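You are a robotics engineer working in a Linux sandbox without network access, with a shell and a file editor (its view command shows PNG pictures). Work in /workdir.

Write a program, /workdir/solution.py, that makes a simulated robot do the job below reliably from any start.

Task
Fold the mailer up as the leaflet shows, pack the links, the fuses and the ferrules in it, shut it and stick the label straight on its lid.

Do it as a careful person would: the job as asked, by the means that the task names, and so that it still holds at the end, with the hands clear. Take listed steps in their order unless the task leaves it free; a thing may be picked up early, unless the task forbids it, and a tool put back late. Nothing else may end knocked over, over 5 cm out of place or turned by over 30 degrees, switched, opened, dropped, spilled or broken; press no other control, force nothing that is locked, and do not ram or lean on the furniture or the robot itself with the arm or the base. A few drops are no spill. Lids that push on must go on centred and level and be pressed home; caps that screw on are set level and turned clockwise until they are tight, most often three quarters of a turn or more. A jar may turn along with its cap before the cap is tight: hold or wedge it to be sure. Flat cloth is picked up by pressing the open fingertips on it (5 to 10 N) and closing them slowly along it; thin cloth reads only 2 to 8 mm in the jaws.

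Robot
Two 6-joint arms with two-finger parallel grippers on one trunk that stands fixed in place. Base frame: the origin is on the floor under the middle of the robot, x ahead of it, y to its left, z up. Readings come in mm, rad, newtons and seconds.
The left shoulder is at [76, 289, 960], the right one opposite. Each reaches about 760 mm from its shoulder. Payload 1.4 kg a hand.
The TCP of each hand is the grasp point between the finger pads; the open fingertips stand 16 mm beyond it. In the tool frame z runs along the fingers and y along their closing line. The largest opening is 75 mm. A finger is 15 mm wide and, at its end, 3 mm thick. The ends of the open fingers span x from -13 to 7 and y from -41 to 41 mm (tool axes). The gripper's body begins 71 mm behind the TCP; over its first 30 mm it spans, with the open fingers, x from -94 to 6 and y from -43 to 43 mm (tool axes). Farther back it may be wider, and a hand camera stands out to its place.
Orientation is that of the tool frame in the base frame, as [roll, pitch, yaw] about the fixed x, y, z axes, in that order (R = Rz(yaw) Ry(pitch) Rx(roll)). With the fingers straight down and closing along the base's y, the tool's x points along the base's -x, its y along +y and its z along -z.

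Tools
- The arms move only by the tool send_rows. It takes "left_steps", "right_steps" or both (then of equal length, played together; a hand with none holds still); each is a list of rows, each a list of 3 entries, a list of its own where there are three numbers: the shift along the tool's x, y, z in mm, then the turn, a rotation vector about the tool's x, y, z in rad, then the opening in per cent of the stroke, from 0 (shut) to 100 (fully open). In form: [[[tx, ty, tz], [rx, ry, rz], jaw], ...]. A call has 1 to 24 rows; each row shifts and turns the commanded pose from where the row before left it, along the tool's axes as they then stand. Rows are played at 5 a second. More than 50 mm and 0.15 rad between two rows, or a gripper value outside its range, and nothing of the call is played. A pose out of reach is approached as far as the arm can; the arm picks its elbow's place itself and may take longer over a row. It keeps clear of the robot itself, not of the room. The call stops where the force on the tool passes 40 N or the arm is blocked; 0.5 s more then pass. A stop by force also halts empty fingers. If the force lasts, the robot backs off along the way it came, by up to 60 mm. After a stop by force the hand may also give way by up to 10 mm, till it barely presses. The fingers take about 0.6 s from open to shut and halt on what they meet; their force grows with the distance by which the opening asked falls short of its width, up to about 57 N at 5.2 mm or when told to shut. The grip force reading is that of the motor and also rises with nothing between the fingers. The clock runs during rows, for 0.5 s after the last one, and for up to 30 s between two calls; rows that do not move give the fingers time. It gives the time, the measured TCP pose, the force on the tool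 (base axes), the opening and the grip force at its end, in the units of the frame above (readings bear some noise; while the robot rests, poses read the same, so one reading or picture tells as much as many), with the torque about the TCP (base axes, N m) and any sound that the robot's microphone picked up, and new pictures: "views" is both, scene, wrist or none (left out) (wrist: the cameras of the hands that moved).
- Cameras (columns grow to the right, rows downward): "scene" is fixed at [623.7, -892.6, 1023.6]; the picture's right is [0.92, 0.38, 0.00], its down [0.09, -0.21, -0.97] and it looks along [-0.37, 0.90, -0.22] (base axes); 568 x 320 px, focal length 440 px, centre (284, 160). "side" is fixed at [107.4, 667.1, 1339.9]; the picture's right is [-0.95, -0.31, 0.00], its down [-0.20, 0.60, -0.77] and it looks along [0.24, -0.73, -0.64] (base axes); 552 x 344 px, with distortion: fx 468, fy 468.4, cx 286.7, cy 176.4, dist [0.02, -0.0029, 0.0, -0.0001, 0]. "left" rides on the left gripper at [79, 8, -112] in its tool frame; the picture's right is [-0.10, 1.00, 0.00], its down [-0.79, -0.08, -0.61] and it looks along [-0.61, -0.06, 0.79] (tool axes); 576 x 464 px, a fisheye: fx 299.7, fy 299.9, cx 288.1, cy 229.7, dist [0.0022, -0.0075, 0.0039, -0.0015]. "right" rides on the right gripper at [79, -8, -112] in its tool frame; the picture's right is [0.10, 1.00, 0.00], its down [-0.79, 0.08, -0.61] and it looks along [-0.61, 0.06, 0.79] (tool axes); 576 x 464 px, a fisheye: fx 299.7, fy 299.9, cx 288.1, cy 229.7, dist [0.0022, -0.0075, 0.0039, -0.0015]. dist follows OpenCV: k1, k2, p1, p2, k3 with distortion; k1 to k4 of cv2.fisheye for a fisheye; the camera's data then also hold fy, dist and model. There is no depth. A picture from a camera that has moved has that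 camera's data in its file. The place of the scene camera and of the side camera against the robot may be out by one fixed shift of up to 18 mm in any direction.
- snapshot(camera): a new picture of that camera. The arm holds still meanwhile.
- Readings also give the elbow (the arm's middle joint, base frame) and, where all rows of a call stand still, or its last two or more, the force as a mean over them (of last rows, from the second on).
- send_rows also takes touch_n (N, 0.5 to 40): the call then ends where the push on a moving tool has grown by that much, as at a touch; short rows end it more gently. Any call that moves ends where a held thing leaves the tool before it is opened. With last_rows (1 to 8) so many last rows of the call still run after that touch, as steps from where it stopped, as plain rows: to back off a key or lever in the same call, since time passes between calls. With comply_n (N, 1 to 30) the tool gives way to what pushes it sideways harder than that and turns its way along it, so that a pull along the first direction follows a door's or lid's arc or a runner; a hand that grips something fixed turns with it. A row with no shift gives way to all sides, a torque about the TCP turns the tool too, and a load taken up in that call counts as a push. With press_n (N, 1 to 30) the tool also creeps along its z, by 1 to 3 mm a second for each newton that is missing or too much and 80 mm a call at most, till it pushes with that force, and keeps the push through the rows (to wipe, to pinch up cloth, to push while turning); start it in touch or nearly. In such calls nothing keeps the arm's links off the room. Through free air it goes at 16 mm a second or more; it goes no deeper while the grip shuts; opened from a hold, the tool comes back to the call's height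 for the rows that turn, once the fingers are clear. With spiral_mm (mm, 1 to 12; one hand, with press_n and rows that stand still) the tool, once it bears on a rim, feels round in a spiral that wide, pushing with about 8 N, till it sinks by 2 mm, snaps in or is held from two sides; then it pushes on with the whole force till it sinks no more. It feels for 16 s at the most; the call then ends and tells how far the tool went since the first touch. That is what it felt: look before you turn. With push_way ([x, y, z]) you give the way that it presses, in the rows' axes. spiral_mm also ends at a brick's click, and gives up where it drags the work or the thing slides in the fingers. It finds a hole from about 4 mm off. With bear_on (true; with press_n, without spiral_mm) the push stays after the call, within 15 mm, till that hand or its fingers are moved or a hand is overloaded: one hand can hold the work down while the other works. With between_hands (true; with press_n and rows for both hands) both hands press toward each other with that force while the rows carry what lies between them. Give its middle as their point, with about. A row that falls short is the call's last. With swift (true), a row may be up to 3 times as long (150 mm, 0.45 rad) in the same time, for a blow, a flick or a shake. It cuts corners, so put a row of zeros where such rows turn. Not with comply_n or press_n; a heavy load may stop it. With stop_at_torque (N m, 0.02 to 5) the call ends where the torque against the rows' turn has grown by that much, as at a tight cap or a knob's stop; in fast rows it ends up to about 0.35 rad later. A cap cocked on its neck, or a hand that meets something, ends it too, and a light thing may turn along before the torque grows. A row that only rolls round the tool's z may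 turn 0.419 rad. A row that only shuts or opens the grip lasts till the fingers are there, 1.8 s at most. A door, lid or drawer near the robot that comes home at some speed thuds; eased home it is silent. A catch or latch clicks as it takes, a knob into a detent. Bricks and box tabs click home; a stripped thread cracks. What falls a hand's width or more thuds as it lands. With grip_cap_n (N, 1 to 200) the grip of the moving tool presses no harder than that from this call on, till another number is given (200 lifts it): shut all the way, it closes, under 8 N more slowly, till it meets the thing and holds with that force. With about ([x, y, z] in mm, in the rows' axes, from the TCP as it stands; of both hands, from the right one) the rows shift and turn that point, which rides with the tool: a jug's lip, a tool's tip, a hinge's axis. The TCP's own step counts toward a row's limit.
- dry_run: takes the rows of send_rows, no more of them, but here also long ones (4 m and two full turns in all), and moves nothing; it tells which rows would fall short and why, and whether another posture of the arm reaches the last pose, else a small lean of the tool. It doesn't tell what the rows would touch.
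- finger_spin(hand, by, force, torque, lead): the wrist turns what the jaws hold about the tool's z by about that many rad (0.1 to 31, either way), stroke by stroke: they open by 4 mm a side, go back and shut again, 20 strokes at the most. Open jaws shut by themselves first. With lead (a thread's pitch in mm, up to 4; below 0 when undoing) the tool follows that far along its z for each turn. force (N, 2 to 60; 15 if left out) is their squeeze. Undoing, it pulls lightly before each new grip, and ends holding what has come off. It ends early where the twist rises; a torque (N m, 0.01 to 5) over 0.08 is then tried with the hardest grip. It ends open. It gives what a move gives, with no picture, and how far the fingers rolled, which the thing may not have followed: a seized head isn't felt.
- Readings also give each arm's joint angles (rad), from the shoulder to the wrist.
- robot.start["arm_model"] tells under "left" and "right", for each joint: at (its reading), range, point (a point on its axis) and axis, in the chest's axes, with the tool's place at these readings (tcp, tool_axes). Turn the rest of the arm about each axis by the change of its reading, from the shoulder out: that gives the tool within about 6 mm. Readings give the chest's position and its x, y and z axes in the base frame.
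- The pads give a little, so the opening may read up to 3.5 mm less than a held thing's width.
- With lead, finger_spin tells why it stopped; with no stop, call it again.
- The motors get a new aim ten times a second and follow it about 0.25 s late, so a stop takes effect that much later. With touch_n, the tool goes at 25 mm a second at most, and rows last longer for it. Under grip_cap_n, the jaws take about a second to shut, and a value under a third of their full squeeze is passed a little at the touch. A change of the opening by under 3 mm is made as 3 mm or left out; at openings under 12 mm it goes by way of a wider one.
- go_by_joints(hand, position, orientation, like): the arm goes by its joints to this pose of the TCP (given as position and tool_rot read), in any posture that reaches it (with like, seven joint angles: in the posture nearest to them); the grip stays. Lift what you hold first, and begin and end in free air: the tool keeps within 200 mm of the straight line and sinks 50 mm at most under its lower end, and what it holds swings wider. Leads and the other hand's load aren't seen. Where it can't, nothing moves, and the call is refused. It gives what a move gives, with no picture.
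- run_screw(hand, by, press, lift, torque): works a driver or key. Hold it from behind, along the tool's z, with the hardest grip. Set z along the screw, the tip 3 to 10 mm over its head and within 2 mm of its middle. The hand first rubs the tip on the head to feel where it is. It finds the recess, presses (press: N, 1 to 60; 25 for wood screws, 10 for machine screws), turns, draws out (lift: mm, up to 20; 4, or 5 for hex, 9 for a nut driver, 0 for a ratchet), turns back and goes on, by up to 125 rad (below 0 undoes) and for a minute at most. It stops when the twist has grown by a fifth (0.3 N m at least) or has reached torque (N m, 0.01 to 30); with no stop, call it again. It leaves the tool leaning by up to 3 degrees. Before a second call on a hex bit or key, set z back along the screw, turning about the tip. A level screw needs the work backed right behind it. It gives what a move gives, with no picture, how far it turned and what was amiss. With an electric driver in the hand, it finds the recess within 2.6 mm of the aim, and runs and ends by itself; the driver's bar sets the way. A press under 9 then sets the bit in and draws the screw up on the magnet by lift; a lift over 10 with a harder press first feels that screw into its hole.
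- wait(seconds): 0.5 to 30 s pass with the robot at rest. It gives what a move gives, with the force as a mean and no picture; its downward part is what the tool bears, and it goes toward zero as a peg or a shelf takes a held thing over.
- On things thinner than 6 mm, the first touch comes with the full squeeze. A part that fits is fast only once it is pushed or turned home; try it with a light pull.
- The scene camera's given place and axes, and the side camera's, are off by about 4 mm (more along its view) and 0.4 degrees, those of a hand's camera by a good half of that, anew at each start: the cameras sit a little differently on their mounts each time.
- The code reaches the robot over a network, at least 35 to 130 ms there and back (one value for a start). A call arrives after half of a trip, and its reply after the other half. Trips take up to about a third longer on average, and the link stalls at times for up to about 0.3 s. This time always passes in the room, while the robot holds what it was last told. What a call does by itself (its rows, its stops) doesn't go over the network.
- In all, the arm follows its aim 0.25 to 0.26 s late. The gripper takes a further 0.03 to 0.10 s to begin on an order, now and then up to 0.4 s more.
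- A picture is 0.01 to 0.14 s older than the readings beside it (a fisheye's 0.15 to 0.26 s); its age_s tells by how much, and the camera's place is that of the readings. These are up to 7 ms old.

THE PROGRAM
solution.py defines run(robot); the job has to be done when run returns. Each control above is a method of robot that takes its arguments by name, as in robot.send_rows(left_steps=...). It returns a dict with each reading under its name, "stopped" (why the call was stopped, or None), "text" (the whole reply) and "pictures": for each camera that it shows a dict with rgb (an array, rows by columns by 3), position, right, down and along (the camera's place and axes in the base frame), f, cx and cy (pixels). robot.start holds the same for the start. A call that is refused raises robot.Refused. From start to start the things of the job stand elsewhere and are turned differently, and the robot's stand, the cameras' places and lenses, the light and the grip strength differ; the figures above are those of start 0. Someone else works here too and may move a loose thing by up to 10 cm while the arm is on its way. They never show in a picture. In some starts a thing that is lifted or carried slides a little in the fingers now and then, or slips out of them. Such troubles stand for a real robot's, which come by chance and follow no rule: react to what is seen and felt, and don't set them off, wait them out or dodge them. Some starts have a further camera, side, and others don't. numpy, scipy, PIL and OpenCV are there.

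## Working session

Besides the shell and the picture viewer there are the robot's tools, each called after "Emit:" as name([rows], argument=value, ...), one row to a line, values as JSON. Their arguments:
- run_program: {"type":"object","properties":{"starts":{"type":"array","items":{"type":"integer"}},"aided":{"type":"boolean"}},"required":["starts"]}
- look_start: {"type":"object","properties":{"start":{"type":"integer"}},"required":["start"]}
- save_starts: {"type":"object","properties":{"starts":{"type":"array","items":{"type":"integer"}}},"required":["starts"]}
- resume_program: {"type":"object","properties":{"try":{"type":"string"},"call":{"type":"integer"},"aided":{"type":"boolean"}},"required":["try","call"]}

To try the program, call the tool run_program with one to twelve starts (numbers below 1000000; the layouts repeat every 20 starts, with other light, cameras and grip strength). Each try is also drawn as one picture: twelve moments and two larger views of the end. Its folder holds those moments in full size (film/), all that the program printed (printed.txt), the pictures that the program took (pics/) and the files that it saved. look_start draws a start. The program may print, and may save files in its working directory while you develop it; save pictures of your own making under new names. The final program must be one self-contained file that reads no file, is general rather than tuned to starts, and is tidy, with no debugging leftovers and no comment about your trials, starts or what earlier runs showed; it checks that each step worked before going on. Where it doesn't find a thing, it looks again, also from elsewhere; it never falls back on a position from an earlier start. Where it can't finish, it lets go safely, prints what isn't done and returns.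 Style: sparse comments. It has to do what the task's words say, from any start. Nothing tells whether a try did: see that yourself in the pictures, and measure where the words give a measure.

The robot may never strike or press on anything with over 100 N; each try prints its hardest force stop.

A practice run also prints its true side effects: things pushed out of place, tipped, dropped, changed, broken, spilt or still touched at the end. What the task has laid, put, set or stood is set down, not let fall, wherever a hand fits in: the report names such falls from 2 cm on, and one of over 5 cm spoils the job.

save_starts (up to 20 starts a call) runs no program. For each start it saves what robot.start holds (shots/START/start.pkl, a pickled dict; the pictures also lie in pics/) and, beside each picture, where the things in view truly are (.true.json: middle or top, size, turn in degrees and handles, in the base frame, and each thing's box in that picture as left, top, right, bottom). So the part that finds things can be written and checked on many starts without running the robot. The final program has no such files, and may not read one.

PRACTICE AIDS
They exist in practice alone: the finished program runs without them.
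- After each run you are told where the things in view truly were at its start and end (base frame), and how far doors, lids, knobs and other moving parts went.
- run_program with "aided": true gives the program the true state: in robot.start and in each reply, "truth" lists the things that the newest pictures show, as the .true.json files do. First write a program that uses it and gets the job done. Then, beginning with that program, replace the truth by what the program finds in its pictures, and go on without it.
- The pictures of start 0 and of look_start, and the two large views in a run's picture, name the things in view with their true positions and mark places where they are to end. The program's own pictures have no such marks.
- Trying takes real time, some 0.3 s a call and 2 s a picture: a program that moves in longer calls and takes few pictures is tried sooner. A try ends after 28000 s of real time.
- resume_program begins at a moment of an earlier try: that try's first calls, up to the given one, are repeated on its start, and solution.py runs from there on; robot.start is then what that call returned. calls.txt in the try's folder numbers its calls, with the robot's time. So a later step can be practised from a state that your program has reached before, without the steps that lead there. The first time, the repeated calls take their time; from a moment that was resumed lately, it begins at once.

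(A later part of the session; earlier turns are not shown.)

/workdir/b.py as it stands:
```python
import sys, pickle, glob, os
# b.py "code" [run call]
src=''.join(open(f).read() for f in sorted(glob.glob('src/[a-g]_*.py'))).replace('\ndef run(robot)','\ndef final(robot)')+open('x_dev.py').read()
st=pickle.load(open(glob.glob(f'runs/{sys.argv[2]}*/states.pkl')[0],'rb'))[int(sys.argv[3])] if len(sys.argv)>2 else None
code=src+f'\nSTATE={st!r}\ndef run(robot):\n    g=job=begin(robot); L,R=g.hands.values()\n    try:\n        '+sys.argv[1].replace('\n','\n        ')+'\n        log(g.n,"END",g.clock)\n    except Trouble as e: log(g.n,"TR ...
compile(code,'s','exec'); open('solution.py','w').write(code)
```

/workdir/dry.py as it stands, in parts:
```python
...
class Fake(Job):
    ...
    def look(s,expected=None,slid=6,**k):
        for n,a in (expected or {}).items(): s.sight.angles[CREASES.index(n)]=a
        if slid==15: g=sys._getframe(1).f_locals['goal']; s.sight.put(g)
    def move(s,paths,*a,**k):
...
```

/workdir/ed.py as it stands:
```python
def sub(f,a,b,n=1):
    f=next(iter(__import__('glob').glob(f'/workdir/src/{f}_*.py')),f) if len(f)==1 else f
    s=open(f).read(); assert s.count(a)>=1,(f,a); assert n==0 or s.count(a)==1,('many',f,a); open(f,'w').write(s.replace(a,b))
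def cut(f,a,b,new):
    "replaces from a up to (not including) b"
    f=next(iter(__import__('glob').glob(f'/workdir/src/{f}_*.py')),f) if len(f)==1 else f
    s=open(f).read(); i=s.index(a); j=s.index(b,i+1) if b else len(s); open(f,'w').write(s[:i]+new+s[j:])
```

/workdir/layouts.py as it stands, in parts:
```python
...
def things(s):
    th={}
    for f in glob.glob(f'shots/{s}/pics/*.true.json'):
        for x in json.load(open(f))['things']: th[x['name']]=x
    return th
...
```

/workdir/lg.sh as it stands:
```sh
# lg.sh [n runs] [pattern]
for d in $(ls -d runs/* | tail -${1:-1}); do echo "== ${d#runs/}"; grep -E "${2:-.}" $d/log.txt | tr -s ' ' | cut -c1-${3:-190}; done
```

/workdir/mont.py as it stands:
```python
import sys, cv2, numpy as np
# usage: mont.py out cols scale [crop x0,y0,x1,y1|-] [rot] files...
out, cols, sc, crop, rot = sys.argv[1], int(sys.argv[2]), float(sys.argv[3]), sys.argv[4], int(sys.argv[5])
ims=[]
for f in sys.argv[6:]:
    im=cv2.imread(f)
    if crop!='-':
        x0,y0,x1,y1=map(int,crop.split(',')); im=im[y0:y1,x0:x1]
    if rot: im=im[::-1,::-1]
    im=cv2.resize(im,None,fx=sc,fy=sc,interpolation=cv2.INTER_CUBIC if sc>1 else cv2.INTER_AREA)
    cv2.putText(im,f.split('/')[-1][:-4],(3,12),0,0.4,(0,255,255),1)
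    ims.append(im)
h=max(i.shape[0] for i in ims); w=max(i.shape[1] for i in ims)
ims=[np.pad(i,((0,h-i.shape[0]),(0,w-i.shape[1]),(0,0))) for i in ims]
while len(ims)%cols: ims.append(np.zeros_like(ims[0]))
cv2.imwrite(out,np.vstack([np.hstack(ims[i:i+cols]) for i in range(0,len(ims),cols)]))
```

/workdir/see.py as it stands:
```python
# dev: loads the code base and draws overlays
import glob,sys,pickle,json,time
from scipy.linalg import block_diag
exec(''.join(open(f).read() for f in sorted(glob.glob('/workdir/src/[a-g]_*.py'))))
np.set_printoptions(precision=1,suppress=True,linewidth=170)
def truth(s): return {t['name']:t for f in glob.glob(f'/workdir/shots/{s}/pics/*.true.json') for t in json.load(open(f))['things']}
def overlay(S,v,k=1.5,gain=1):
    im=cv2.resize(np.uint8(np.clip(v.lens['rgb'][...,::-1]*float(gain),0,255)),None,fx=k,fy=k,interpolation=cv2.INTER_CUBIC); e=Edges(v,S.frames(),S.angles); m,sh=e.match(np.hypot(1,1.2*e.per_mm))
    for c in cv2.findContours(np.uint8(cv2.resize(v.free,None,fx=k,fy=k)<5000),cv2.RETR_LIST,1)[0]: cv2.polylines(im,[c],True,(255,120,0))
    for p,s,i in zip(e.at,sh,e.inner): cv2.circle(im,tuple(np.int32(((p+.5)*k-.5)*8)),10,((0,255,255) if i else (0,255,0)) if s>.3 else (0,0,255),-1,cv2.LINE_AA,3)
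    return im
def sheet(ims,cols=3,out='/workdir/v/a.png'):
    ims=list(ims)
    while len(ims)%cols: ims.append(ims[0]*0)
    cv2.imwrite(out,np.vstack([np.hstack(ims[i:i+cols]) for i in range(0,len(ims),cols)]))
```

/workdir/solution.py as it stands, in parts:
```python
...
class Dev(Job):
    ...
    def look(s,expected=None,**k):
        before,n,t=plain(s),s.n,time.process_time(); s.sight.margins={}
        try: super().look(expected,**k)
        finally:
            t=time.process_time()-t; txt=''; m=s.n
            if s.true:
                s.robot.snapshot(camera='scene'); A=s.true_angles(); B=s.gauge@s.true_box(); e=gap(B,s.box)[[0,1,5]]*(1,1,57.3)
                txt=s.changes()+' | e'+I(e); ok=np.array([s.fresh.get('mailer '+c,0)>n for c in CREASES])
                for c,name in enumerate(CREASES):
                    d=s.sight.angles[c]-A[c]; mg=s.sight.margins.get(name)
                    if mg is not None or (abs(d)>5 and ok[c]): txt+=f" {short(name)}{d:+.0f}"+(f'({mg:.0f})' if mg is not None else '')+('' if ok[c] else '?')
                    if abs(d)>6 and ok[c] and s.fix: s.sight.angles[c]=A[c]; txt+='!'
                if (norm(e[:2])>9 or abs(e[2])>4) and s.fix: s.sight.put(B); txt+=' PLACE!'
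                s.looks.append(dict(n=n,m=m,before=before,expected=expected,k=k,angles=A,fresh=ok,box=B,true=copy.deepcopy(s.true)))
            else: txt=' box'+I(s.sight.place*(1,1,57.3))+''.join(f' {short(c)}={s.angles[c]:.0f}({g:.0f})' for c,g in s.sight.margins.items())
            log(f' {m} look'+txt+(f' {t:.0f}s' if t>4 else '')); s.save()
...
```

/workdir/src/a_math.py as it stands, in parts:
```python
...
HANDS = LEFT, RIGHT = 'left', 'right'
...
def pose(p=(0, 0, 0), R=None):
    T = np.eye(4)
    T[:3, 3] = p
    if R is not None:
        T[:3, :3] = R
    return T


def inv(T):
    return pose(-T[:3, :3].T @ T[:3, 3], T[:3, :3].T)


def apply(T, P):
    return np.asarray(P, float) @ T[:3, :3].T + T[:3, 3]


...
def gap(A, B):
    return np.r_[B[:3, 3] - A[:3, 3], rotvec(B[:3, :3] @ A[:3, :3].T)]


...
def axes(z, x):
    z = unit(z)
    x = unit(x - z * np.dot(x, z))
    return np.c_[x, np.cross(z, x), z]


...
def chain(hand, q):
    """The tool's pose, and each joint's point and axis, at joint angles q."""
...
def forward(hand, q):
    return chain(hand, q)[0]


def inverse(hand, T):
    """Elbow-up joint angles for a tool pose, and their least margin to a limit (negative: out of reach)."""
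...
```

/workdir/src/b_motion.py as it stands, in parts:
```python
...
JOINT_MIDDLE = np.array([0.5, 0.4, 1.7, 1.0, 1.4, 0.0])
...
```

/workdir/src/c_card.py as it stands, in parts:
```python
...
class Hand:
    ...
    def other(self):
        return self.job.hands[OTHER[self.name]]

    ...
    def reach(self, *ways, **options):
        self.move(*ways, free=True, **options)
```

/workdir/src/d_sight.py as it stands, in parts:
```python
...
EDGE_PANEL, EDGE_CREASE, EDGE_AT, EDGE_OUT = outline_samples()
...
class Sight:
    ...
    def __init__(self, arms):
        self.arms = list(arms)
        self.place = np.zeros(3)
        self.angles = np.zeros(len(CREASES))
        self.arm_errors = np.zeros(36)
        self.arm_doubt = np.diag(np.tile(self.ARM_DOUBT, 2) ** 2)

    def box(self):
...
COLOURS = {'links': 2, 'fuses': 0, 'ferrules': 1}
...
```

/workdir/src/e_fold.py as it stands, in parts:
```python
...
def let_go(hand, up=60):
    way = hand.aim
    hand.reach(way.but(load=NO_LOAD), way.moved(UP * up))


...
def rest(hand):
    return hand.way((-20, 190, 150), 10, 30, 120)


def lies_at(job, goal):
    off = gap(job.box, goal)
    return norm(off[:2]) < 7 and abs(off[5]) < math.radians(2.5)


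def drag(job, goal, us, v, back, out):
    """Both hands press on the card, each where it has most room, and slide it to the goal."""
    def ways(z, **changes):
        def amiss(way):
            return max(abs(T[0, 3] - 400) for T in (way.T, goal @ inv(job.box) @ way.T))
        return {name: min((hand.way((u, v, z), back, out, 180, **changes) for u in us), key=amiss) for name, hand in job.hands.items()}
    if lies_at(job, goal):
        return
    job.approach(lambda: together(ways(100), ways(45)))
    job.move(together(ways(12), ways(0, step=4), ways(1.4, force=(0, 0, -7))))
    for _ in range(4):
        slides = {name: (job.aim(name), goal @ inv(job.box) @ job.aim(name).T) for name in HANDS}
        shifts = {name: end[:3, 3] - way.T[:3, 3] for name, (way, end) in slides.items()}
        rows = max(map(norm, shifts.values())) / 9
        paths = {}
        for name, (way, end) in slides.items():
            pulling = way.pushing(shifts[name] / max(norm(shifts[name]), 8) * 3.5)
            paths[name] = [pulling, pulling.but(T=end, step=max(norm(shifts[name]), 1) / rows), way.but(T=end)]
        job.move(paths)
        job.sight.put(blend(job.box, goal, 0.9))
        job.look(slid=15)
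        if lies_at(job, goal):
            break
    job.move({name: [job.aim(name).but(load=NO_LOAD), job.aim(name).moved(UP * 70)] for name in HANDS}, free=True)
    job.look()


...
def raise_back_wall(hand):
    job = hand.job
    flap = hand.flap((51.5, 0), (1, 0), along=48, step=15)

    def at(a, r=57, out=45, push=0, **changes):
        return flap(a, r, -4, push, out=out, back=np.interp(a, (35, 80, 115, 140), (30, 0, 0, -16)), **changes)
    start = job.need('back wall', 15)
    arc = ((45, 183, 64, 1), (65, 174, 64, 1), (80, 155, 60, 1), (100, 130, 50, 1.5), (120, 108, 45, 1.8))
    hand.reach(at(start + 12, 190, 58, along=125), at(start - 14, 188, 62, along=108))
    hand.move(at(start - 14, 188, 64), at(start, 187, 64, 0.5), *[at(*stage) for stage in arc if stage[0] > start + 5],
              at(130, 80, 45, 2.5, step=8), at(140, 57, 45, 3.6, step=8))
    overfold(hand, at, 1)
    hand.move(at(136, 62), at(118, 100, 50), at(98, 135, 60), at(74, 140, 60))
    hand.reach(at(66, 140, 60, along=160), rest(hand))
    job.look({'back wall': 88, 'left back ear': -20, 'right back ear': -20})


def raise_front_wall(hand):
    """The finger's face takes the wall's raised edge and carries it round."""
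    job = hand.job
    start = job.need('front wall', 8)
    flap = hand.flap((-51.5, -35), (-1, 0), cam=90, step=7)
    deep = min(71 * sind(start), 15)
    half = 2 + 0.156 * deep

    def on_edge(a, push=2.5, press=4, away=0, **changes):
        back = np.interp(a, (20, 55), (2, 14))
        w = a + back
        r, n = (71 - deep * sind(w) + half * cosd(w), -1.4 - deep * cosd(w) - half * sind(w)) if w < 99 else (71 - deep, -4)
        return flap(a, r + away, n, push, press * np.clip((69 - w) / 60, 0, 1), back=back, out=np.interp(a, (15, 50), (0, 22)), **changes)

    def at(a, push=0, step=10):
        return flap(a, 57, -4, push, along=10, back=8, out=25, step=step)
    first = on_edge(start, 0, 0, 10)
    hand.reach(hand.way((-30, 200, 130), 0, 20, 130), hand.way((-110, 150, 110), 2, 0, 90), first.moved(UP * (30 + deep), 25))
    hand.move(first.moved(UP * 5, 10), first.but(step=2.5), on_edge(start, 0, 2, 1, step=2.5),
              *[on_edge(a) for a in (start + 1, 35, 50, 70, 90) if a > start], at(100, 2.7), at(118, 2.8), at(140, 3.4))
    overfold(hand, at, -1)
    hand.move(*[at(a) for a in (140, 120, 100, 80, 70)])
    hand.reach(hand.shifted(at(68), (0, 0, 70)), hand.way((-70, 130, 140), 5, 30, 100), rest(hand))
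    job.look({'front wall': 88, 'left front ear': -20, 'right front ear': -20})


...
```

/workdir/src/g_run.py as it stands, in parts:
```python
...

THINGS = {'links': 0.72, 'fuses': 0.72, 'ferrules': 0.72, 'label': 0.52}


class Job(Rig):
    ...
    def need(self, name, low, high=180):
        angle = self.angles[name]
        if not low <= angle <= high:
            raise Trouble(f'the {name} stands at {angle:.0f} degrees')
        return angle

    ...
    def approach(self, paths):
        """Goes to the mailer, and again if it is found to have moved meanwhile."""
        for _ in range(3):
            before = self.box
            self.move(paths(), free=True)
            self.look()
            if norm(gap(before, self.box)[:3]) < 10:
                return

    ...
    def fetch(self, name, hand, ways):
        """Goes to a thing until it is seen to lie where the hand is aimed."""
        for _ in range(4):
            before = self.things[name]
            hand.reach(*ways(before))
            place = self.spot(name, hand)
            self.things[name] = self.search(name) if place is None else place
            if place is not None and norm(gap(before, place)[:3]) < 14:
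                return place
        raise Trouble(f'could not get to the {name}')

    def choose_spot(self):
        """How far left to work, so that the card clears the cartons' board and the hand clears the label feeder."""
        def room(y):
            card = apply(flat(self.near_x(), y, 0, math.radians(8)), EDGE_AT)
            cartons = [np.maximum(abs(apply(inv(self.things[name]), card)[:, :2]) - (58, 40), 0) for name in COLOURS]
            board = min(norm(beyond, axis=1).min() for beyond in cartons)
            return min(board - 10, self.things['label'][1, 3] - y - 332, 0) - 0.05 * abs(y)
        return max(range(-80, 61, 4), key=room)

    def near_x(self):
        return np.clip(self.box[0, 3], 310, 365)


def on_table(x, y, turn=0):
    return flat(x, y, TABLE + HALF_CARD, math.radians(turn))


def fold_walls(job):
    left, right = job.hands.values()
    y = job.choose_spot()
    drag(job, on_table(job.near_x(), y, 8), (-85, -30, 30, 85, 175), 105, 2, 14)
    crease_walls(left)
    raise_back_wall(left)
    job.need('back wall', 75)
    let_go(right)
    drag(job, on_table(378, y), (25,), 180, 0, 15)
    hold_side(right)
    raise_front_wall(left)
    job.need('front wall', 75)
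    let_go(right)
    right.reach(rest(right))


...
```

Emit:
run_program(starts=[0,3,7,19], aided=true)

```text
start 0: the program ran to its end; ended at 198 s after 109 calls; force stops 0; side effects: none; picture: runs/101_start0/film.png
truly, at the start (base frame, mm): mailer middle [279.0, 31.0, 721.0], turned -111.0 degrees; links middle [483.0, -191.0, 737.0], turned 5.0 degrees; mailer inside top [283.0, 29.0, 723.0], turned -111.0 degrees; fuses middle [489.0, -269.0, 737.0], turned 5.0 degrees; ferrules middle [495.0, -346.0, 737.0], turned 5.0 degrees; label middle [397.0, 340.0, 795.0], turned -91.0 degrees; mailer left outer wall middle [321.0, 142.0, 721.0], turned to -0.0 degrees (shut 90.0, open 0.0); mailer left back ear middle [395.0, 97.0, 721.0], turned to 0.0 degrees (shut 90.0, open 0.0); mailer left wall top middle [335.0, 178.0, 721.0], turned to -0.0 degrees (shut 90.0, open 0.0); mailer back wall middle [361.0, 0.0, 721.0], turned to -0.0 degrees (shut 90.0, open 0.0); mailer left front ear middle [235.0, 157.0, 721.0], turned to -0.0 degrees (shut 90.0, open 0.0); mailer left inner wall middle [348.0, 214.0, 721.0], turned to -0.0 degrees (shut 90.0, open 0.0); mailer front wall middle [198.0, 61.0, 721.0], turned to 0.0 degrees (shut 90.0, open 0.0); mailer left lid wing middle [474.0, 62.0, 721.0], turned to 0.0 degrees (shut 90.0, open 0.0); mailer lid middle [441.0, -30.0, 721.0], turned to -0.0 degrees (shut 90.0, open 0.0); mailer right back ear middle [323.0, -96.0, 721.0], turned to 0.0 degrees (shut 90.0, open 0.0)
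truly, at the end (base frame, mm): mailer middle [367.0, -1.0, 722.0], turned -92.0 degrees; links middle [483.0, -191.0, 737.0], turned 5.0 degrees; mailer inside top [371.0, -2.0, 723.0], turned -92.0 degrees; fuses middle [489.0, -269.0, 737.0], turned 5.0 degrees; ferrules middle [495.0, -346.0, 737.0], turned 5.0 degrees; label middle [397.0, 340.0, 795.0], turned -91.0 degrees; mailer left lid wing middle [433.0, 95.0, 841.0], turned to 0.0 degrees (shut 90.0, open 0.0); mailer right lid wing middle [429.0, -101.0, 841.0], turned to -6.5 degrees (shut 90.0, open 0.0); mailer right inner wall middle [360.0, -197.0, 722.0], turned to 0.6 degrees (shut 90.0, open 0.0); mailer left front ear middle [312.0, 102.0, 755.0], turned to -14.9 degrees (shut 90.0, open 0.0); mailer left inner wall middle [373.0, 194.0, 722.0], turned to 0.1 degrees (shut 90.0, open 0.0); mailer right front ear middle [305.0, -101.0, 755.0], turned to -14.9 degrees (shut 90.0, open 0.0); mailer left wall top middle [372.0, 156.0, 722.0], turned to -0.1 degrees (shut 90.0, open 0.0); mailer right wall top middle [362.0, -159.0, 722.0], turned to -0.2 degrees (shut 90.0, open 0.0); mailer left back ear middle [430.0, 99.0, 755.0], turned to -13.7 degrees (shut 90.0, open 0.0); mailer left outer wall middle [371.0, 118.0, 722.0], turned to 0.0 degrees (shut 90.0, open 0.0)
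truly, parts that move: mailer left outer wall turns from 90 (shut) to 0 (open) degrees: -0 at the start, -0 to 0.2 on the way, 0 at the end; mailer left back ear turns from 90 (shut) to 0 (open) degrees: 0 at the start, -42 to 52 on the way, -13.7 at the end; mailer left wall top turns from 90 (shut) to 0 (open) degrees: -0 at the start, -0.1 to 1.1 on the way, -0.1 at the end; mailer back wall turns from 90 (shut) to 0 (open) degrees: -0 at the start, -1.4 to 152 on the way, 84.7 at the end; mailer left front ear turns from 90 (shut) to 0 (open) degrees: -0 at the start, -33.5 to -0 on the way, -14.9 at the end; mailer left inner wall turns from 90 (shut) to 0 (open) degrees: -0 at the start, -0 to 1.1 on the way, 0.1 at the end; mailer front wall turns from 90 (shut) to 0 (open) degrees: 0 at the start, 0 to 150.2 on the way, 88.5 at the end; mailer left lid wing turns from 90 (shut) to 0 (open) degrees: 0 at the start, 0 to 0 on the way, 0 at the end
solution.py:1560: SyntaxWarning: invalid escape sequence '\d'
  if re.search('leant|heard|stopped in|out of reach',l): log('  !',j.n,re.sub('out of reach, approached as far as the arm can: row \d+|the arm would ','',l)[:110])

start 3: the program ran to its end; ended at 49 s after 40 calls; force stops 0; side effects: none; picture: runs/101_start3/film.png
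truly, at the start (base frame, mm): mailer middle [246.0, 37.0, 721.0], turned -104.0 degrees; links middle [511.0, -176.0, 737.0], turned -8.0 degrees; mailer inside top [250.0, 36.0, 723.0], turned -104.0 degrees; fuses middle [501.0, -253.0, 737.0], turned -8.0 degrees; ferrules middle [490.0, -331.0, 737.0], turned -8.0 degrees; label middle [377.0, 401.0, 795.0], turned -88.0 degrees; mailer left back ear middle [354.0, 115.0, 721.0], turned to 0.0 degrees (shut 90.0, open 0.0); mailer left outer wall middle [275.0, 152.0, 721.0], turned to -0.0 degrees (shut 90.0, open 0.0); mailer left wall top middle [285.0, 190.0, 721.0], turned to -0.0 degrees (shut 90.0, open 0.0); mailer back wall middle [330.0, 15.0, 721.0], turned to -0.0 degrees (shut 90.0, open 0.0); mailer left inner wall middle [294.0, 226.0, 721.0], turned to -0.0 degrees (shut 90.0, open 0.0); mailer left lid wing middle [436.0, 89.0, 721.0], turned to 0.0 degrees (shut 90.0, open 0.0); mailer left front ear middle [188.0, 157.0, 721.0], turned to -0.0 degrees (shut 90.0, open 0.0); mailer lid middle [413.0, -6.0, 721.0], turned to -0.0 degrees (shut 90.0, open 0.0); mailer front wall middle [162.0, 58.0, 721.0], turned to 0.0 degrees (shut 90.0, open 0.0); mailer right back ear middle [303.0, -84.0, 721.0], turned to 0.0 degrees (shut 90.0, open 0.0)
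truly, at the end (base frame, mm): mailer middle [308.0, 12.0, 722.0], turned -88.0 degrees; links middle [511.0, -176.0, 737.0], turned -8.0 degrees; mailer inside top [312.0, 12.0, 723.0], turned -88.0 degrees; fuses middle [501.0, -253.0, 737.0], turned -8.0 degrees; ferrules middle [490.0, -331.0, 737.0], turned -8.0 degrees; label middle [377.0, 401.0, 795.0], turned -88.0 degrees; mailer lid middle [481.0, 19.0, 721.0], turned to 0.0 degrees (shut 90.0, open 0.0); mailer left back ear middle [390.0, 118.0, 722.0], turned to -0.0 degrees (shut 90.0, open 0.0); mailer right lid wing middle [484.0, -79.0, 722.0], turned to 0.0 degrees (shut 90.0, open 0.0); mailer tuck flap middle [562.0, 22.0, 722.0], turned to 0.0 degrees (shut 90.0, open 0.0); mailer left outer wall middle [304.0, 131.0, 722.0], turned to 0.0 degrees (shut 90.0, open 0.0); mailer left wall top middle [302.0, 170.0, 722.0], turned to 0.0 degrees (shut 90.0, open 0.0); mailer back wall middle [396.0, 16.0, 722.0], turned to -0.0 degrees (shut 90.0, open 0.0); mailer left inner wall middle [301.0, 208.0, 722.0], turned to -0.0 degrees (shut 90.0, open 0.0); mailer left lid wing middle [476.0, 117.0, 722.0], turned to 0.0 degrees (shut 90.0, open 0.0); mailer right back ear middle [398.0, -87.0, 722.0], turned to 0.0 degrees (shut 90.0, open 0.0)
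truly, parts that move: mailer left back ear turns from 90 (shut) to 0 (open) degrees: 0 at the start, 0 to 0 on the way, -0 at the end; mailer left outer wall turns from 90 (shut) to 0 (open) degrees: -0 at the start, -0 to -0 on the way, 0 at the end; mailer left wall top turns from 90 (shut) to 0 (open) degrees: -0 at the start, -0 to -0 on the way, 0 at the end; mailer back wall turns from 90 (shut) to 0 (open) degrees: -0 at the start, -0 to -0 on the way, -0 at the end; mailer left inner wall turns from 90 (shut) to 0 (open) degrees: -0 at the start, -0 to -0 on the way, -0 at the end; mailer left lid wing turns from 90 (shut) to 0 (open) degrees: 0 at the start, 0 to 0 on the way, 0 at the end; mailer left front ear turns from 90 (shut) to 0 (open) degrees: -0 at the start, -0 to -0 on the way, -0 at the end; mailer lid turns from 90 (shut) to 0 (open) degrees: -0 at the start, -0 to -0 on the way, 0 at the end
solution.py:1560: SyntaxWarning: invalid escape sequence '\d'
  if re.search('leant|heard|stopped in|out of reach',l): log('  !',j.n,re.sub('out of reach, approached as far as the arm can: row \d+|the arm would ','',l)[:110])

start 7: the program ran to its end; ended at 198 s after 104 calls; force stops 0; side effects: none; picture: runs/101_start7/film.png
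truly, at the start (base frame, mm): mailer middle [414.0, -27.0, 721.0], turned -95.0 degrees; links middle [561.0, -272.0, 737.0], turned 0.0 degrees; mailer inside top [418.0, -27.0, 723.0], turned -95.0 degrees; fuses middle [561.0, -350.0, 737.0], turned 0.0 degrees; ferrules middle [561.0, -428.0, 737.0], turned 0.0 degrees; label middle [486.0, 326.0, 795.0], turned -89.0 degrees; label feeder middle [531.0, 327.0, 757.0], turned -89.0 degrees; mailer left inner wall middle [432.0, 168.0, 721.0], turned to -0.0 degrees (shut 90.0, open 0.0); mailer left wall top middle [429.0, 130.0, 721.0], turned to -0.0 degrees (shut 90.0, open 0.0); mailer left outer wall middle [425.0, 92.0, 721.0], turned to -0.0 degrees (shut 90.0, open 0.0); mailer left front ear middle [338.0, 83.0, 721.0], turned to -0.0 degrees (shut 90.0, open 0.0); mailer right inner wall middle [396.0, -222.0, 721.0], turned to -0.0 degrees (shut 90.0, open 0.0)
truly, at the end (base frame, mm): mailer middle [381.0, 3.0, 722.0], turned -89.0 degrees; links middle [561.0, -272.0, 737.0], turned 0.0 degrees; mailer inside top [385.0, 3.0, 723.0], turned -89.0 degrees; fuses middle [561.0, -350.0, 737.0], turned 0.0 degrees; ferrules middle [561.0, -428.0, 737.0], turned 0.0 degrees; label middle [486.0, 326.0, 795.0], turned -89.0 degrees; mailer left lid wing middle [430.0, 102.0, 842.0], turned to 0.1 degrees (shut 90.0, open 0.0); mailer right lid wing middle [432.0, -94.0, 842.0], turned to 6.6 degrees (shut 90.0, open 0.0); mailer right front ear middle [325.0, -100.0, 755.0], turned to -14.6 degrees (shut 90.0, open 0.0); mailer left front ear middle [320.0, 103.0, 755.0], turned to -14.6 degrees (shut 90.0, open 0.0); mailer right inner wall middle [385.0, -193.0, 722.0], turned to 0.5 degrees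 (shut 90.0, open 0.0); mailer left inner wall middle [377.0, 198.0, 722.0], turned to 0.1 degrees (shut 90.0, open 0.0); mailer right wall top middle [384.0, -155.0, 722.0], turned to -0.6 degrees (shut 90.0, open 0.0); mailer left wall top middle [377.0, 161.0, 722.0], turned to -0.1 degrees (shut 90.0, open 0.0); mailer right outer wall middle [383.0, -116.0, 722.0], turned to 0.0 degrees (shut 90.0, open 0.0); mailer left outer wall middle [378.0, 122.0, 722.0], turned to 0.0 degrees (shut 90.0, open 0.0)
truly, parts that move: mailer left inner wall turns from 90 (shut) to 0 (open) degrees: -0 at the start, -0 to 0.4 on the way, 0.1 at the end; mailer left wall top turns from 90 (shut) to 0 (open) degrees: -0 at the start, -0.1 to 0.5 on the way, -0.1 at the end; mailer left outer wall turns from 90 (shut) to 0 (open) degrees: -0 at the start, -0 to 0.3 on the way, 0 at the end; mailer left front ear turns from 90 (shut) to 0 (open) degrees: -0 at the start, -32.9 to -0 on the way, -14.6 at the end; mailer right inner wall turns from 90 (shut) to 0 (open) degrees: -0 at the start, -0 to 0.9 on the way, 0.5 at the end; mailer right front ear turns from 90 (shut) to 0 (open) degrees: -0 at the start, -32.9 to 0.7 on the way, -14.6 at the end; mailer right outer wall turns from 90 (shut) to 0 (open) degrees: -0 at the start, -0.4 to 6.1 on the way, 0 at the end; mailer right wall top turns from 90 (shut) to 0 (open) degrees: -0 at the start, -0.6 to -0 on the way, -0.6 at the end
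solution.py:1560: SyntaxWarning: invalid escape sequence '\d'
  if re.search('leant|heard|stopped in|out of reach',l): log('  !',j.n,re.sub('out of reach, approached as far as the arm can: row \d+|the arm would ','',l)[:110])

start 19: the program ran to its end; ended at 199 s after 107 calls; force stops 0; side effects: none; picture: runs/101_start19/film.png
truly, at the start (base frame, mm): mailer middle [256.0, 53.0, 721.0], turned -61.0 degrees; links middle [487.0, -166.0, 737.0], turned -3.0 degrees; mailer inside top [260.0, 55.0, 723.0], turned -61.0 degrees; fuses middle [483.0, -244.0, 737.0], turned -3.0 degrees; ferrules middle [480.0, -322.0, 737.0], turned -3.0 degrees; label middle [385.0, 390.0, 795.0], turned -89.0 degrees; mailer right inner wall middle [351.0, -118.0, 721.0], turned to -0.0 degrees (shut 90.0, open 0.0); mailer back wall middle [332.0, 95.0, 721.0], turned to -0.0 degrees (shut 90.0, open 0.0); mailer right wall top middle [332.0, -85.0, 721.0], turned to -0.0 degrees (shut 90.0, open 0.0); spares board middle [475.0, -243.0, 724.0], turned -93.0 degrees; mailer left back ear middle [281.0, 184.0, 721.0], turned to 0.0 degrees (shut 90.0, open 0.0); mailer lid middle [407.0, 136.0, 721.0], turned to -0.0 degrees (shut 90.0, open 0.0); mailer right outer wall middle [314.0, -51.0, 721.0], turned to -0.0 degrees (shut 90.0, open 0.0); mailer right back ear middle [381.0, 4.0, 721.0], turned to 0.0 degrees (shut 90.0, open 0.0); mailer left lid wing middle [359.0, 222.0, 721.0], turned to 0.0 degrees (shut 90.0, open 0.0); mailer right front ear middle [231.0, -78.0, 721.0], turned to -0.0 degrees (shut 90.0, open 0.0)
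truly, at the end (base frame, mm): mailer middle [383.0, 20.0, 721.0], turned -89.0 degrees; links middle [497.0, -168.0, 737.0], turned -5.0 degrees; mailer inside top [387.0, 20.0, 723.0], turned -89.0 degrees; fuses middle [491.0, -246.0, 737.0], turned -5.0 degrees; ferrules middle [485.0, -323.0, 737.0], turned -5.0 degrees; label middle [385.0, 390.0, 795.0], turned -89.0 degrees; mailer left lid wing middle [440.0, 119.0, 841.0], turned to 0.0 degrees (shut 90.0, open 0.0); mailer right lid wing middle [445.0, -77.0, 841.0], turned to -3.3 degrees (shut 90.0, open 0.0); mailer left front ear middle [323.0, 121.0, 755.0], turned to -15.8 degrees (shut 90.0, open 0.0); mailer left inner wall middle [380.0, 216.0, 722.0], turned to 0.0 degrees (shut 90.0, open 0.0); mailer right front ear middle [327.0, -83.0, 755.0], turned to -15.8 degrees (shut 90.0, open 0.0); mailer right inner wall middle [387.0, -176.0, 722.0], turned to 0.4 degrees (shut 90.0, open 0.0); mailer left wall top middle [380.0, 178.0, 722.0], turned to -0.0 degrees (shut 90.0, open 0.0); mailer right wall top middle [386.0, -138.0, 722.0], turned to -0.1 degrees (shut 90.0, open 0.0); mailer left outer wall middle [381.0, 139.0, 722.0], turned to 0.0 degrees (shut 90.0, open 0.0); mailer left back ear middle [445.0, 122.0, 755.0], turned to -25.8 degrees (shut 90.0, open 0.0)
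truly, parts that move: mailer right inner wall turns from 90 (shut) to 0 (open) degrees: -0 at the start, -0 to 0.6 on the way, 0.4 at the end; mailer back wall turns from 90 (shut) to 0 (open) degrees: -0 at the start, -0.8 to 155.4 on the way, 86.7 at the end; mailer right wall top turns from 90 (shut) to 0 (open) degrees: -0 at the start, -0.4 to 0.8 on the way, -0.1 at the end; mailer left back ear turns from 90 (shut) to 0 (open) degrees: 0 at the start, -53.3 to 45.1 on the way, -25.8 at the end; mailer lid turns from 90 (shut) to 0 (open) degrees: -0 at the start, -10 to 7.4 on the way, -0.1 at the end; mailer right outer wall turns from 90 (shut) to 0 (open) degrees: -0 at the start, -1.7 to 5.6 on the way, 0 at the end; mailer right back ear turns from 90 (shut) to 0 (open) degrees: 0 at the start, -54.9 to 1.2 on the way, -26.2 at the end; mailer left lid wing turns from 90 (shut) to 0 (open) degrees: 0 at the start, 0 to 0 on the way, 0 at the end
solution.py:1560: SyntaxWarning: invalid escape sequence '\d'
  if re.search('leant|heard|stopped in|out of reach',l): log('  !',j.n,re.sub('out of reach, approached as far as the arm can: row \d+|the arm would ','',l)[:110])
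```

```bash
cd /workdir; ./lg.sh 4
```

```text
== 101_start0
12 surveyed box279,31,-21,0 gauge 9,10,0,0,0,3 li-5,17 fu-4,-3 fe-5,-2 la1,-1
12 drag t=0
 15 look | e1,-1,0
 20 look box290,5,1,0 | e0,1,-1
 24 look box297,0,4,0 | e0,1,-1
 28 look | e-1,2,-1
29 crease_walls l t=0
 32 look | e-1,0,0
 42 look box298,4,4,0 LbackE=22 | e1,-3,0 LbackE-4(25)
 56 look front=28 LbackE=44 | e-1,0,0 front+1(32)? LbackE+1(13)
 65 look back=29 LbackE=23 | e-2,-1,0 back-2(76)? LbackE-1(13)
66 raise_back_wall l t=0
 75 look back=105 LbackE=-14 RbackE=-19 Rwing=-7 | e-3,-3,0 back-0(38) LbackE+1(16)? RbackE+12(1)! Rwing+7!
77 drag t=138
 80 look back=89 | e-1,-2,-1
 85 look box353,-1,-2,0 | e0,-3,-1
 89 look box365,-3,-2,0 | e0,-3,-1
 93 look | e-1,-2,-1
96 raise_front_wall l t=161
 106 look front=88 back=85 LfrontE=-15 RfrontE=-15 | e-3,-5,-1 front+1(19)? LfrontE+0(14) RfrontE+0(8)
109 END 197.7
== 101_start19
14 surveyed box256,53,29,0 gauge -5,-7,0,0,0,-1 li0,20 fu-1,1 fe-1,1 la-2,4
14 drag t=0
 17 look | e-1,3,0
 22 look box311,16,11,0 | e-1,2,1
 26 look | e0,2,1
27 crease_walls l t=0
 30 look | e-1,2,0
 40 look LbackE=18 | e-3,0,1 LbackE-1(25)
 54 look front=27 LbackE=44 | e-5,1,0 front+2(38)? LbackE+1(9)
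 63 look back=30 LbackE=22 | e-7,2,0 back-2(37)? LbackE-1(11)
64 raise_back_wall l t=0
 73 look back=155 LbackE=-26 RbackE=-26 Rwing=-4 | e-4,-1,-1 back-53(35)? LbackE+2(13)? RbackE+16(1)!
75 drag t=139
 78 look | e-2,-1,0
 83 look box376,19,2,0 links@109,-190,16,-5,0 fuses@102,-268,16,-5,0 | e-3,-1,0
 87 look box383,20,1,0 links@111,-190,16,-6,0 fuses@103,-268,16,-6,0 ferrules@96,-345,16,-6,0 | e-3,-1,0
 91 look | e-3,-1,0
94 raise_front_wall l t=163
 104 look front=89 back=87 LfrontE=-16 RfrontE=-16 | e-2,-2,0 front+0(20)? LfrontE+1(17) RfrontE+1(8)
107 END 199.3
== 101_start3
14 surveyed box246,37,-14,0 gauge -12,3,0,0,0,0 li3,19 fu-1,1 fe2,1 la-4,3
14 drag t=0
 17 look | e0,1,0
 22 look box308,19,-1,0 | e0,2,1
 26 look box309,12,2,0 | e2,1,1
 30 look | e12,-8,2 PLACE!
 34 look | e9,-4,2 PLACE!
 38 look | e5,4,1
39 crease_walls l t=0
 ! 40 stopped in row 7 (right hand): the arm was blocked; the commanded pose is now the measured one
40 TROUBLE stopped in row 7 (right hand): the arm was blocked; the commanded pose is now the measured one
== 101_start7
12 surveyed box414,-27,-5,0 gauge -2,4,0,0,0,0 li0,-1 fu-19,45 fe2,0 la-3,1
12 drag t=0
 15 look | e-1,-1,0
 20 look box373,-3,4,0 | e-3,-4,0
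 24 look box370,-2,7,0 | e-3,-2,0
 28 look | e-3,-2,0
29 crease_walls l t=0
 32 look | e-2,-3,0
 42 look LbackE=23 | e-2,-5,0 LbackE-2(24)
 56 look box373,-1,6,0 front=26 LbackE=44 | e-3,-4,0 front+1(42)? LbackE+1(11)
 65 look back=30 LbackE=24 | e-5,-4,0 back-3(67)? LbackE-8(13)!
66 raise_back_wall l t=0
 75 look box370,0,7,0 back=97 LbackE=-26 RbackE=-27 Rwing=6 | e-4,-4,0 back+0(20) LbackE+1(12)? RbackE+14(2)! Rwing-6!
77 drag t=142
 80 look | e-2,-5,0
 85 look box381,-1,1,0 | e-3,-5,0
 89 look | e-4,-5,0
92 raise_front_wall l t=162
 101 look box381,3,1,0 front=88 back=89 LfrontE=-15 RfrontE=-15 | e-4,-5,0 front+0(16)? LfrontE+1(15) RfrontE-0(10)
104 END 197.8
```

```bash
cd /workdir && sed -i "s/re.sub('out of reach/re.sub(r'out of reach/; s/s.fresh.get('mailer '+c,0)>n for/s.fresh.get('mailer '+c,0)>=n for/" x_dev.py && ls runs/101_start3/pics | tr '\n' ' ' | cut -c1-600; python3 mont.py v/a.png 3 0.9 - 0 runs/101_start3/pics/0{22,26,30}_right.png runs/101_start3/pics/0{21,25,29}_left.png
```

```text
000_left.json 000_left.png 000_right.json 000_right.png 000_scene.json 000_scene.png 000_side.json 000_side.png 002_left.json 002_left.png 003_right.json 003_right.png 006_left.json 006_left.png 007_right.json 007_right.png 009_left.json 009_left.png 010_right.json 010_right.png 013_left.json 013_left.png 014_right.json 014_right.png 017_left.json 017_left.png 020_left.json 020_left.png 021_right.json 021_right.png 022_scene.json 022_scene.png 026_left.json 026_left.png 027_right.json 027_right.png 028_scene.json 028_scene.png 030_left.json 030_left.png 031_right.json 031_right.png 032_scene.j[ WARN:0@0.006] global loadsave.cpp:275 findDecoder imread_('runs/101_start3/pics/022_right.png'): can't open/read file: check file path/integrity
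Traceback (most recent call last):
  File "/workdir/mont.py", line 10, in <module>
    im=cv2.resize(im,None,fx=sc,fy=sc,interpolation=cv2.INTER_CUBIC if sc>1 else cv2.INTER_AREA)
cv2.error: OpenCV(4.12.0) /io/opencv/modules/imgproc/src/resize.cpp:4208: error: (-215:Assertion failed) !ssize.empty() in function 'resize'
```

View /workdir/runs/101_start3/film.png

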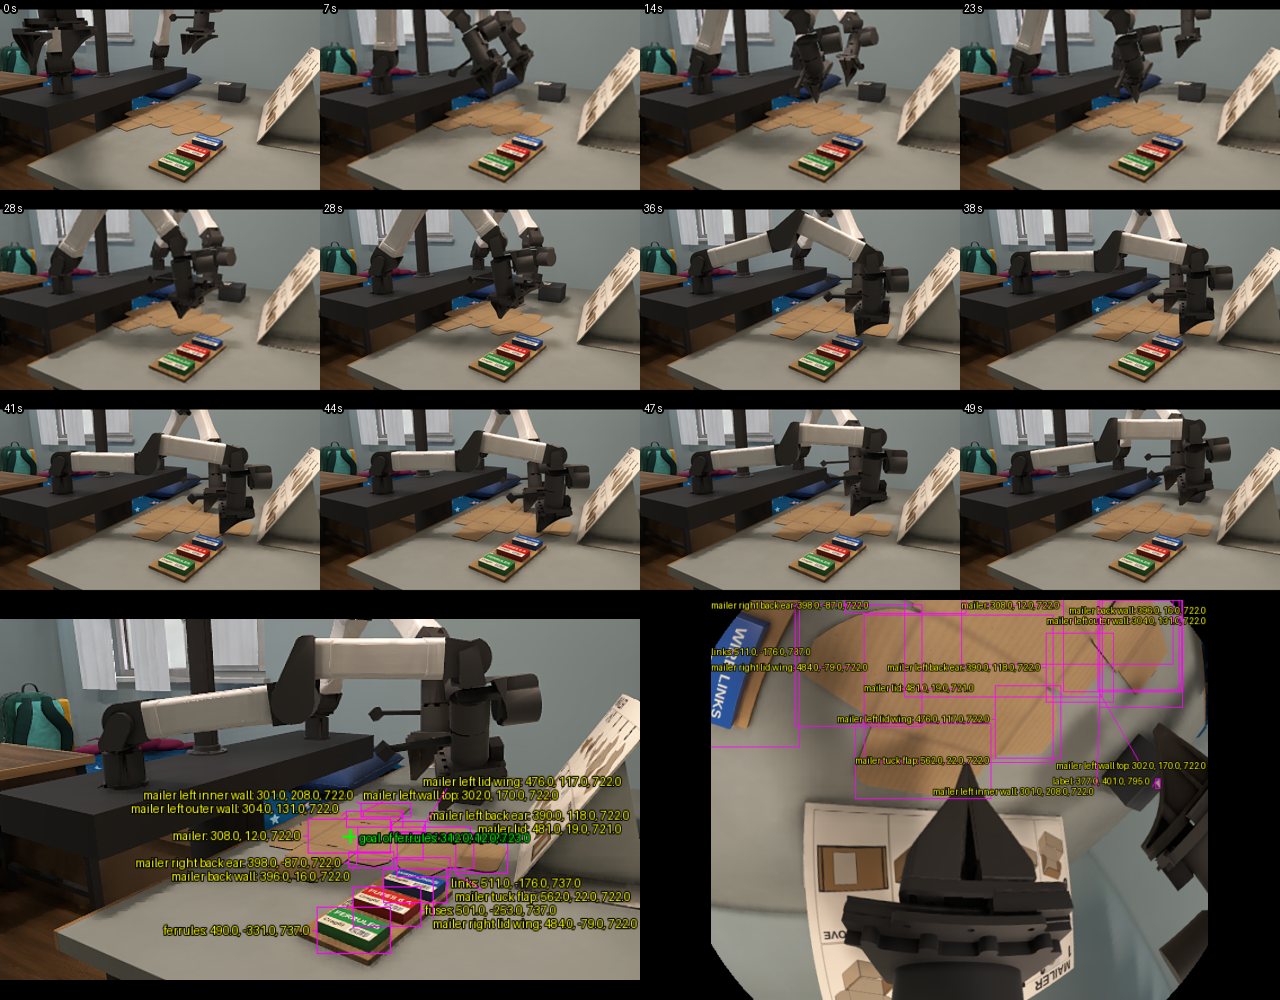

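```bash
cd /workdir && cat > t.py <<'E'
from see import *
S=pickle.load(open('runs/101_start3/states.pkl','rb'))
for n in sorted(S):
    if n<17: continue
    d,A,s=pickle.loads(S[n]); a=A['right']; print(n,np.degrees(a['q']).round(),'cmd',np.degrees(inverse('right',a['command'])[0]).round(),round(inverse('right',a['command'])[1],2),a['aim'][0][:3,3].round(),'F',a['force'].round(),'trim',np.degrees(a['trim']))
E
./r t.py; sed -n 14,40p runs/101_start3/calls.txt | tr '\n' ';'
```

```text
18 [ 24.  33. 110.  23.  82.  35.] cmd [ 24.  34. 110.  23.  82.  35.] 1.13 [ 379. -106.  765.] F [ 0. -0.  1.] trim [-0.1  0.2 -0.2  0.1 -0.2 -0.2]
19 [ 24.  40. 111.  15.  82.  36.] cmd [ 24.  41. 112.  16.  84.  35.] 1.09 [ 378. -105.  723.] F [-2.  0.  6.] trim [-0.1  0.2 -0.2  0.1 -0.2 -0.2]
20 [22. 71. 49. 51. 78. 11.] cmd [22. 73. 50. 51. 80. 10.] 0.32 [498. -72. 723.] F [7. 3. 7.] trim [-0.1  0.2 -0.2  0.1 -0.2 -0.2]
23 [22. 71. 49. 51. 78. 11.] cmd [22. 73. 50. 51. 80. 10.] 0.32 [498. -70. 726.] F [7. 3. 7.] trim [-0.1  0.2 -0.2  0.1 -0.2 -0.2]
24 [23. 84. 21. 66. 79.  2.] cmd [24. 91. 14. 72. 79.  2.] -0.06 [524. -53. 726.] F [-1. -3.  8.] trim [-0.1  0.2 -0.2  0.1 -0.2 -0.2]
27 [23. 84. 21. 66. 79.  2.] cmd [24. 91. 14. 72. 79.  2.] -0.06 [524. -53. 726.] F [-1. -3.  8.] trim [-0.1  0.2 -0.2  0.1 -0.2 -0.2]
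28 [23. 86. 16. 69. 79. -2.] cmd [25. 91. 14. 73. 78. -2.] -0.06 [540. -40. 726.] F [ 1. -2.  8.] trim [-0.1  0.2 -0.2  0.1 -0.2 -0.2]
31 [23. 86. 16. 69. 79. -2.] cmd [25. 91. 14. 73. 78. -2.] -0.06 [538. -37. 726.] F [ 1. -2.  8.] trim [-0.1  0.2 -0.2  0.1 -0.2 -0.2]
32 [25. 84. 19. 68. 80. -7.] cmd [26. 91. 15. 75. 78. -7.] -0.06 [555. -18. 726.] F [ 4. -1.  7.] trim [-0.1  0.2 -0.2  0.1 -0.2 -0.2]
35 [25. 84. 19. 68. 80. -7.] cmd [26. 91. 15. 75. 78. -7.] -0.06 [553. -15. 725.] F [ 4. -1.  7.] trim [-0.1  0.2 -0.2  0.1 -0.2 -0.2]
36 [27. 81. 15. 81. 77. -6.] cmd [26. 80. 14. 81. 76. -7.] -0.06 [553. -15. 795.] F [ 0.  1. -2.] trim [-0.3 -0.4 -0.1 -0.5  0.  -0. ]
39 [27. 81. 15. 81. 77. -6.] cmd [26. 80. 14. 81. 76. -7.] -0.06 [553. -14. 796.] F [ 0.  1. -2.] trim [-0.3 -0.4 -0.1 -0.5  0.  -0. ]
40 [26. 73. 27. 68. 69. -3.] cmd [26. 73. 27. 68. 69. -3.] -0.0 [496. -15. 801.] F [-4. -2. -2.] trim [-0.3 -0.4 -0.1 -0.5  0.  -0. ]
14 22.8 s snapshot;15 27.9 s send_rows;16 28.0 s snapshot;17 28.1 s snapshot;18 28.4 s snapshot;19 30.8 s send_rows;20 35.3 s send_rows;21 35.4 s snapshot;22 35.5 s snapshot;23 35.7 s snapshot;24 38.0 s send_rows;25 38.1 s snapshot;26 38.2 s snapshot;27 38.5 s snapshot;28 40.5 s send_rows;29 40.6 s snapshot;30 40.8 s snapshot;31 41.0 s snapshot;32 43.7 s send_rows;33 43.8 s snapshot;34 43.9 s snapshot;35 44.1 s snapshot;36 46.2 s send_rows;37 46.3 s snapshot;38 46.5 s snapshot;39 46.7 s snapshot;40 49.2 s send_rows;
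```

```bash
cd /workdir && cat > t.py <<'E'
from see import *
CAL={(5, 'left'): [-0.0316, 0.0394, -0.0487, 0.0764, -0.0246, 0.0254], (5, 'right'): [-0.0056, -0.0014, 0.015, -0.0087, 0.0009, 0.0071], (16, 'left'): [0.0022, 0.0198, -0.0296, 0.0491, 0.0488, -0.0018], (16, 'right'): [-0.0058, -0.0256, 0.0434, -0.0517, -0.0282, -0.0335]}
print(forward('left',JOINT_MIDDLE)[:3].round(2))
Q=[inverse('left',pose(p,axes((0,0,-1),(-1,0,0))))[0] for p in ((380,100,760),(400,200,800),(350,300,850),(300,300,950))]
E={k:np.r_[v,np.zeros(12)] for k,v in CAL.items()}
G={k:np.eye(4) for k in CAL}
for s in (0,3,7,19):
    S=pickle.load(open(f'runs/101_start{s}/states.pkl','rb')); d,A,_=pickle.loads(S[min(S,key=lambda n:abs(n-26))])
    for h in HANDS: E[s,h]=A[h]['error']; G[s,h]=inv(d['gauge'])
for (s,h),e in E.items():
    print(s,h[0],*[gap(forward(h,q),G[s,h]@forward(h,q+e[:6]+e[6:12]*(q-JOINT_MIDDLE)))[:3] for q in [JOINT_MIDDLE]+Q])
E
./r t.py
```

```text
[[ -0.9   0.5  -0.1 336.5]
 [  0.5   0.9  -0.2 116.7]
 [ -0.   -0.2  -1.  891.8]]
5 l [-1.8  6.9  1.8] [-2.3  8.9 -2. ] [-4.4  7.2 -0.7] [-5.2  3.8  1.9] [-5.3  2.2  5.1]
5 r [-1.3 -2.6 -2.9] [-1.8 -3.2 -2.4] [-2.6 -2.5 -2.5] [-3.1 -1.4 -2.7] [-2.  -1.2 -3.2]
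16 l [0.1 8.4 0.6] [-0.4  8.6 -0.9] [-2.1  8.2  0.4] [-3.4  7.6  2.5] [-3.9  7.7  4.2]
16 r [ 0.   1.4 -2.2] [-0.4  1.1  0.5] [-0.2  1.2 -0.8] [-0.3  1.5 -3. ] [ 0.8  1.8 -5.5]
0 l [1.1 3.8 0.8] [1.6 3.  2.1] [0.8 2.9 2. ] [-0.5  2.6  1.3] [-0.3  2.9  0.6]
0 r [-3.9  8.9  3.4] [-3.3  9.5  3.7] [-1.8  3.3  3.1] [-2.1 -2.7  2.2] [-3.3 -2.2  1.8]
3 l [ 4.5  9.1 -0.3] [ 3.3 11.   1.9] [0.1 8.8 1.2] [-2.8  4.2 -0.2] [-1.7  2.5 -1.4]
3 r [ 3.1 -6.8 -0. ] [ 2.8 -7.7 -0.2] [ 2.1 -4.8 -0.2] [ 2.5 -1.5  0.2] [ 4.2 -0.9  0.5]
7 l [ 0.3  0.9 -1.4] [-1.1  2.1 -1. ] [-1.7  0.7 -1.3] [-2.  -1.4 -1.6] [-0.5 -2.1 -1.9]
7 r [ 0.8 -3.3 -0.5] [-0.1 -3.3 -0.4] [ 0.4 -4.4 -0.2] [ 0.2 -5.7  0.2] [ 0.5 -5.9  0.5]
19 l [-3.8  3.   1.4] [-1.3  2.7  2. ] [-2.6  3.3  1.7] [-4.3  3.1  1. ] [-4.3  2.5 -0.2]
19 r [ 3.4 -7.  -0.5] [ 2.  -7.3 -0.5] [ 0.7 -4.6  0.2] [-0.3 -1.8  1.1] [ 0.8 -2.1  1.4]
```

```bash
cd /workdir && python3 - <<'E'
from ed import *
sub('d','''        self.arm_doubt = np.diag(np.tile(self.ARM_DOUBT, 2) ** 2)
''','''        self.arm_doubt = block_diag(*[self.first_doubt(arm.hand) for arm in self.arms])

    def first_doubt(self, hand):
        """The joints' errors go together such that the tool lies only some millimetres off."""
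        T, points, turns = chain(hand, JOINT_MIDDLE)
        slopes = np.pad(np.cross(turns, T[:3, 3] - points).T, ((0, 0), (0, 12))) / [[3], [5], [3]]
        return np.linalg.inv(np.diag(self.ARM_DOUBT ** -2) + slopes.T @ slopes)
''')
sub('e','max(abs(T[0, 3] - 400) for','max(abs(T[0, 3] - 402) for')
sub('e','''    for _ in range(4):
        slides''','''    for _ in range(3):
        before = job.box
        slides''')
sub('e','''        if lies_at(job, goal):
            break
    job.move({name: [job.aim''','''        if lies_at(job, goal) or norm(gap(before, job.box) * (1, 1, 1, 0, 0, 150)) < 0.5 * norm(list(shifts.values())[0]):
            break
    job.move({name: [job.aim''')
sub('g','(-85, -30, 30, 85, 175), 105','(-85, -30, 30, 85, 158), 102')
sub('g','310, 365)','308, 365)')
cut('g','        def room(y):','    def near_x','''        def room(y):
            used = np.vstack([apply(on_table(self.near_x(), y, 8), EDGE_AT), apply(on_table(WORK_X, y), [(85, -170, 0), (-5, -275, 0)])])
            board = min((abs(apply(inv(self.things[name]), used)[:, :2]) - (58, 40)).max(1).min() for name in COLOURS)
            return min(board - 10, self.things['label'][1, 3] - y - 332, 0) - 0.05 * abs(y)
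        return max(range(-80, 61, 4), key=room)

''')
sub('g',"'label': 0.52}\n","'label': 0.52}\nWORK_X = 378\n")
sub('g',"on_table(378,","on_table(WORK_X,",0)
sub('g',"    job.need('back wall', 75)\n    let_go(right)\n","")
sub('e',"""    job.look({'back wall': 88, 'left back ear': -20, 'right back ear': -20})
""","""    let_go(hand.other)
    hand.other.reach(rest(hand.other))
    job.look({'back wall': 88, 'left back ear': -20, 'right back ear': -20})
    job.need('back wall', 75)
""")
sub('g',"    job.need('front wall', 75)\n    let_go(right)\n    right.reach(rest(right))\n","")
sub('e',"""    job.look({'front wall': 88, 'left front ear': -20, 'right front ear': -20})
""","""    let_go(hand.other)
    hand.other.reach(rest(hand.other))
    job.look({'front wall': 88, 'left front ear': -15, 'right front ear': -15})
    job.need('front wall', 75)
""")
E
python3 dry.py; python3 b.py "whole(g)"
```

```text
seconds 640.0
drag Lfeeder 4 8@0 8@1 8@2 8@19
crease_walls Lslab 9 -1@0 -1@1 -1@2 -1@3 -1@6
raise_back_wall Lfeeder 3 4@9 6@0 6@7
raise_front_wall Lslab 20 3@0 3@1 3@2 3@3 3@4
grip_lid Lfeeder 2 4@2 4@15
free_lid Lfeeder 2 4@2 4@15
fold_ear Rcarton 1 -3@6
drag Rjoint 1 -34@17
crease_walls Rcarton 1 5@17
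raise_back_wall Rcarton 1 6@17
```

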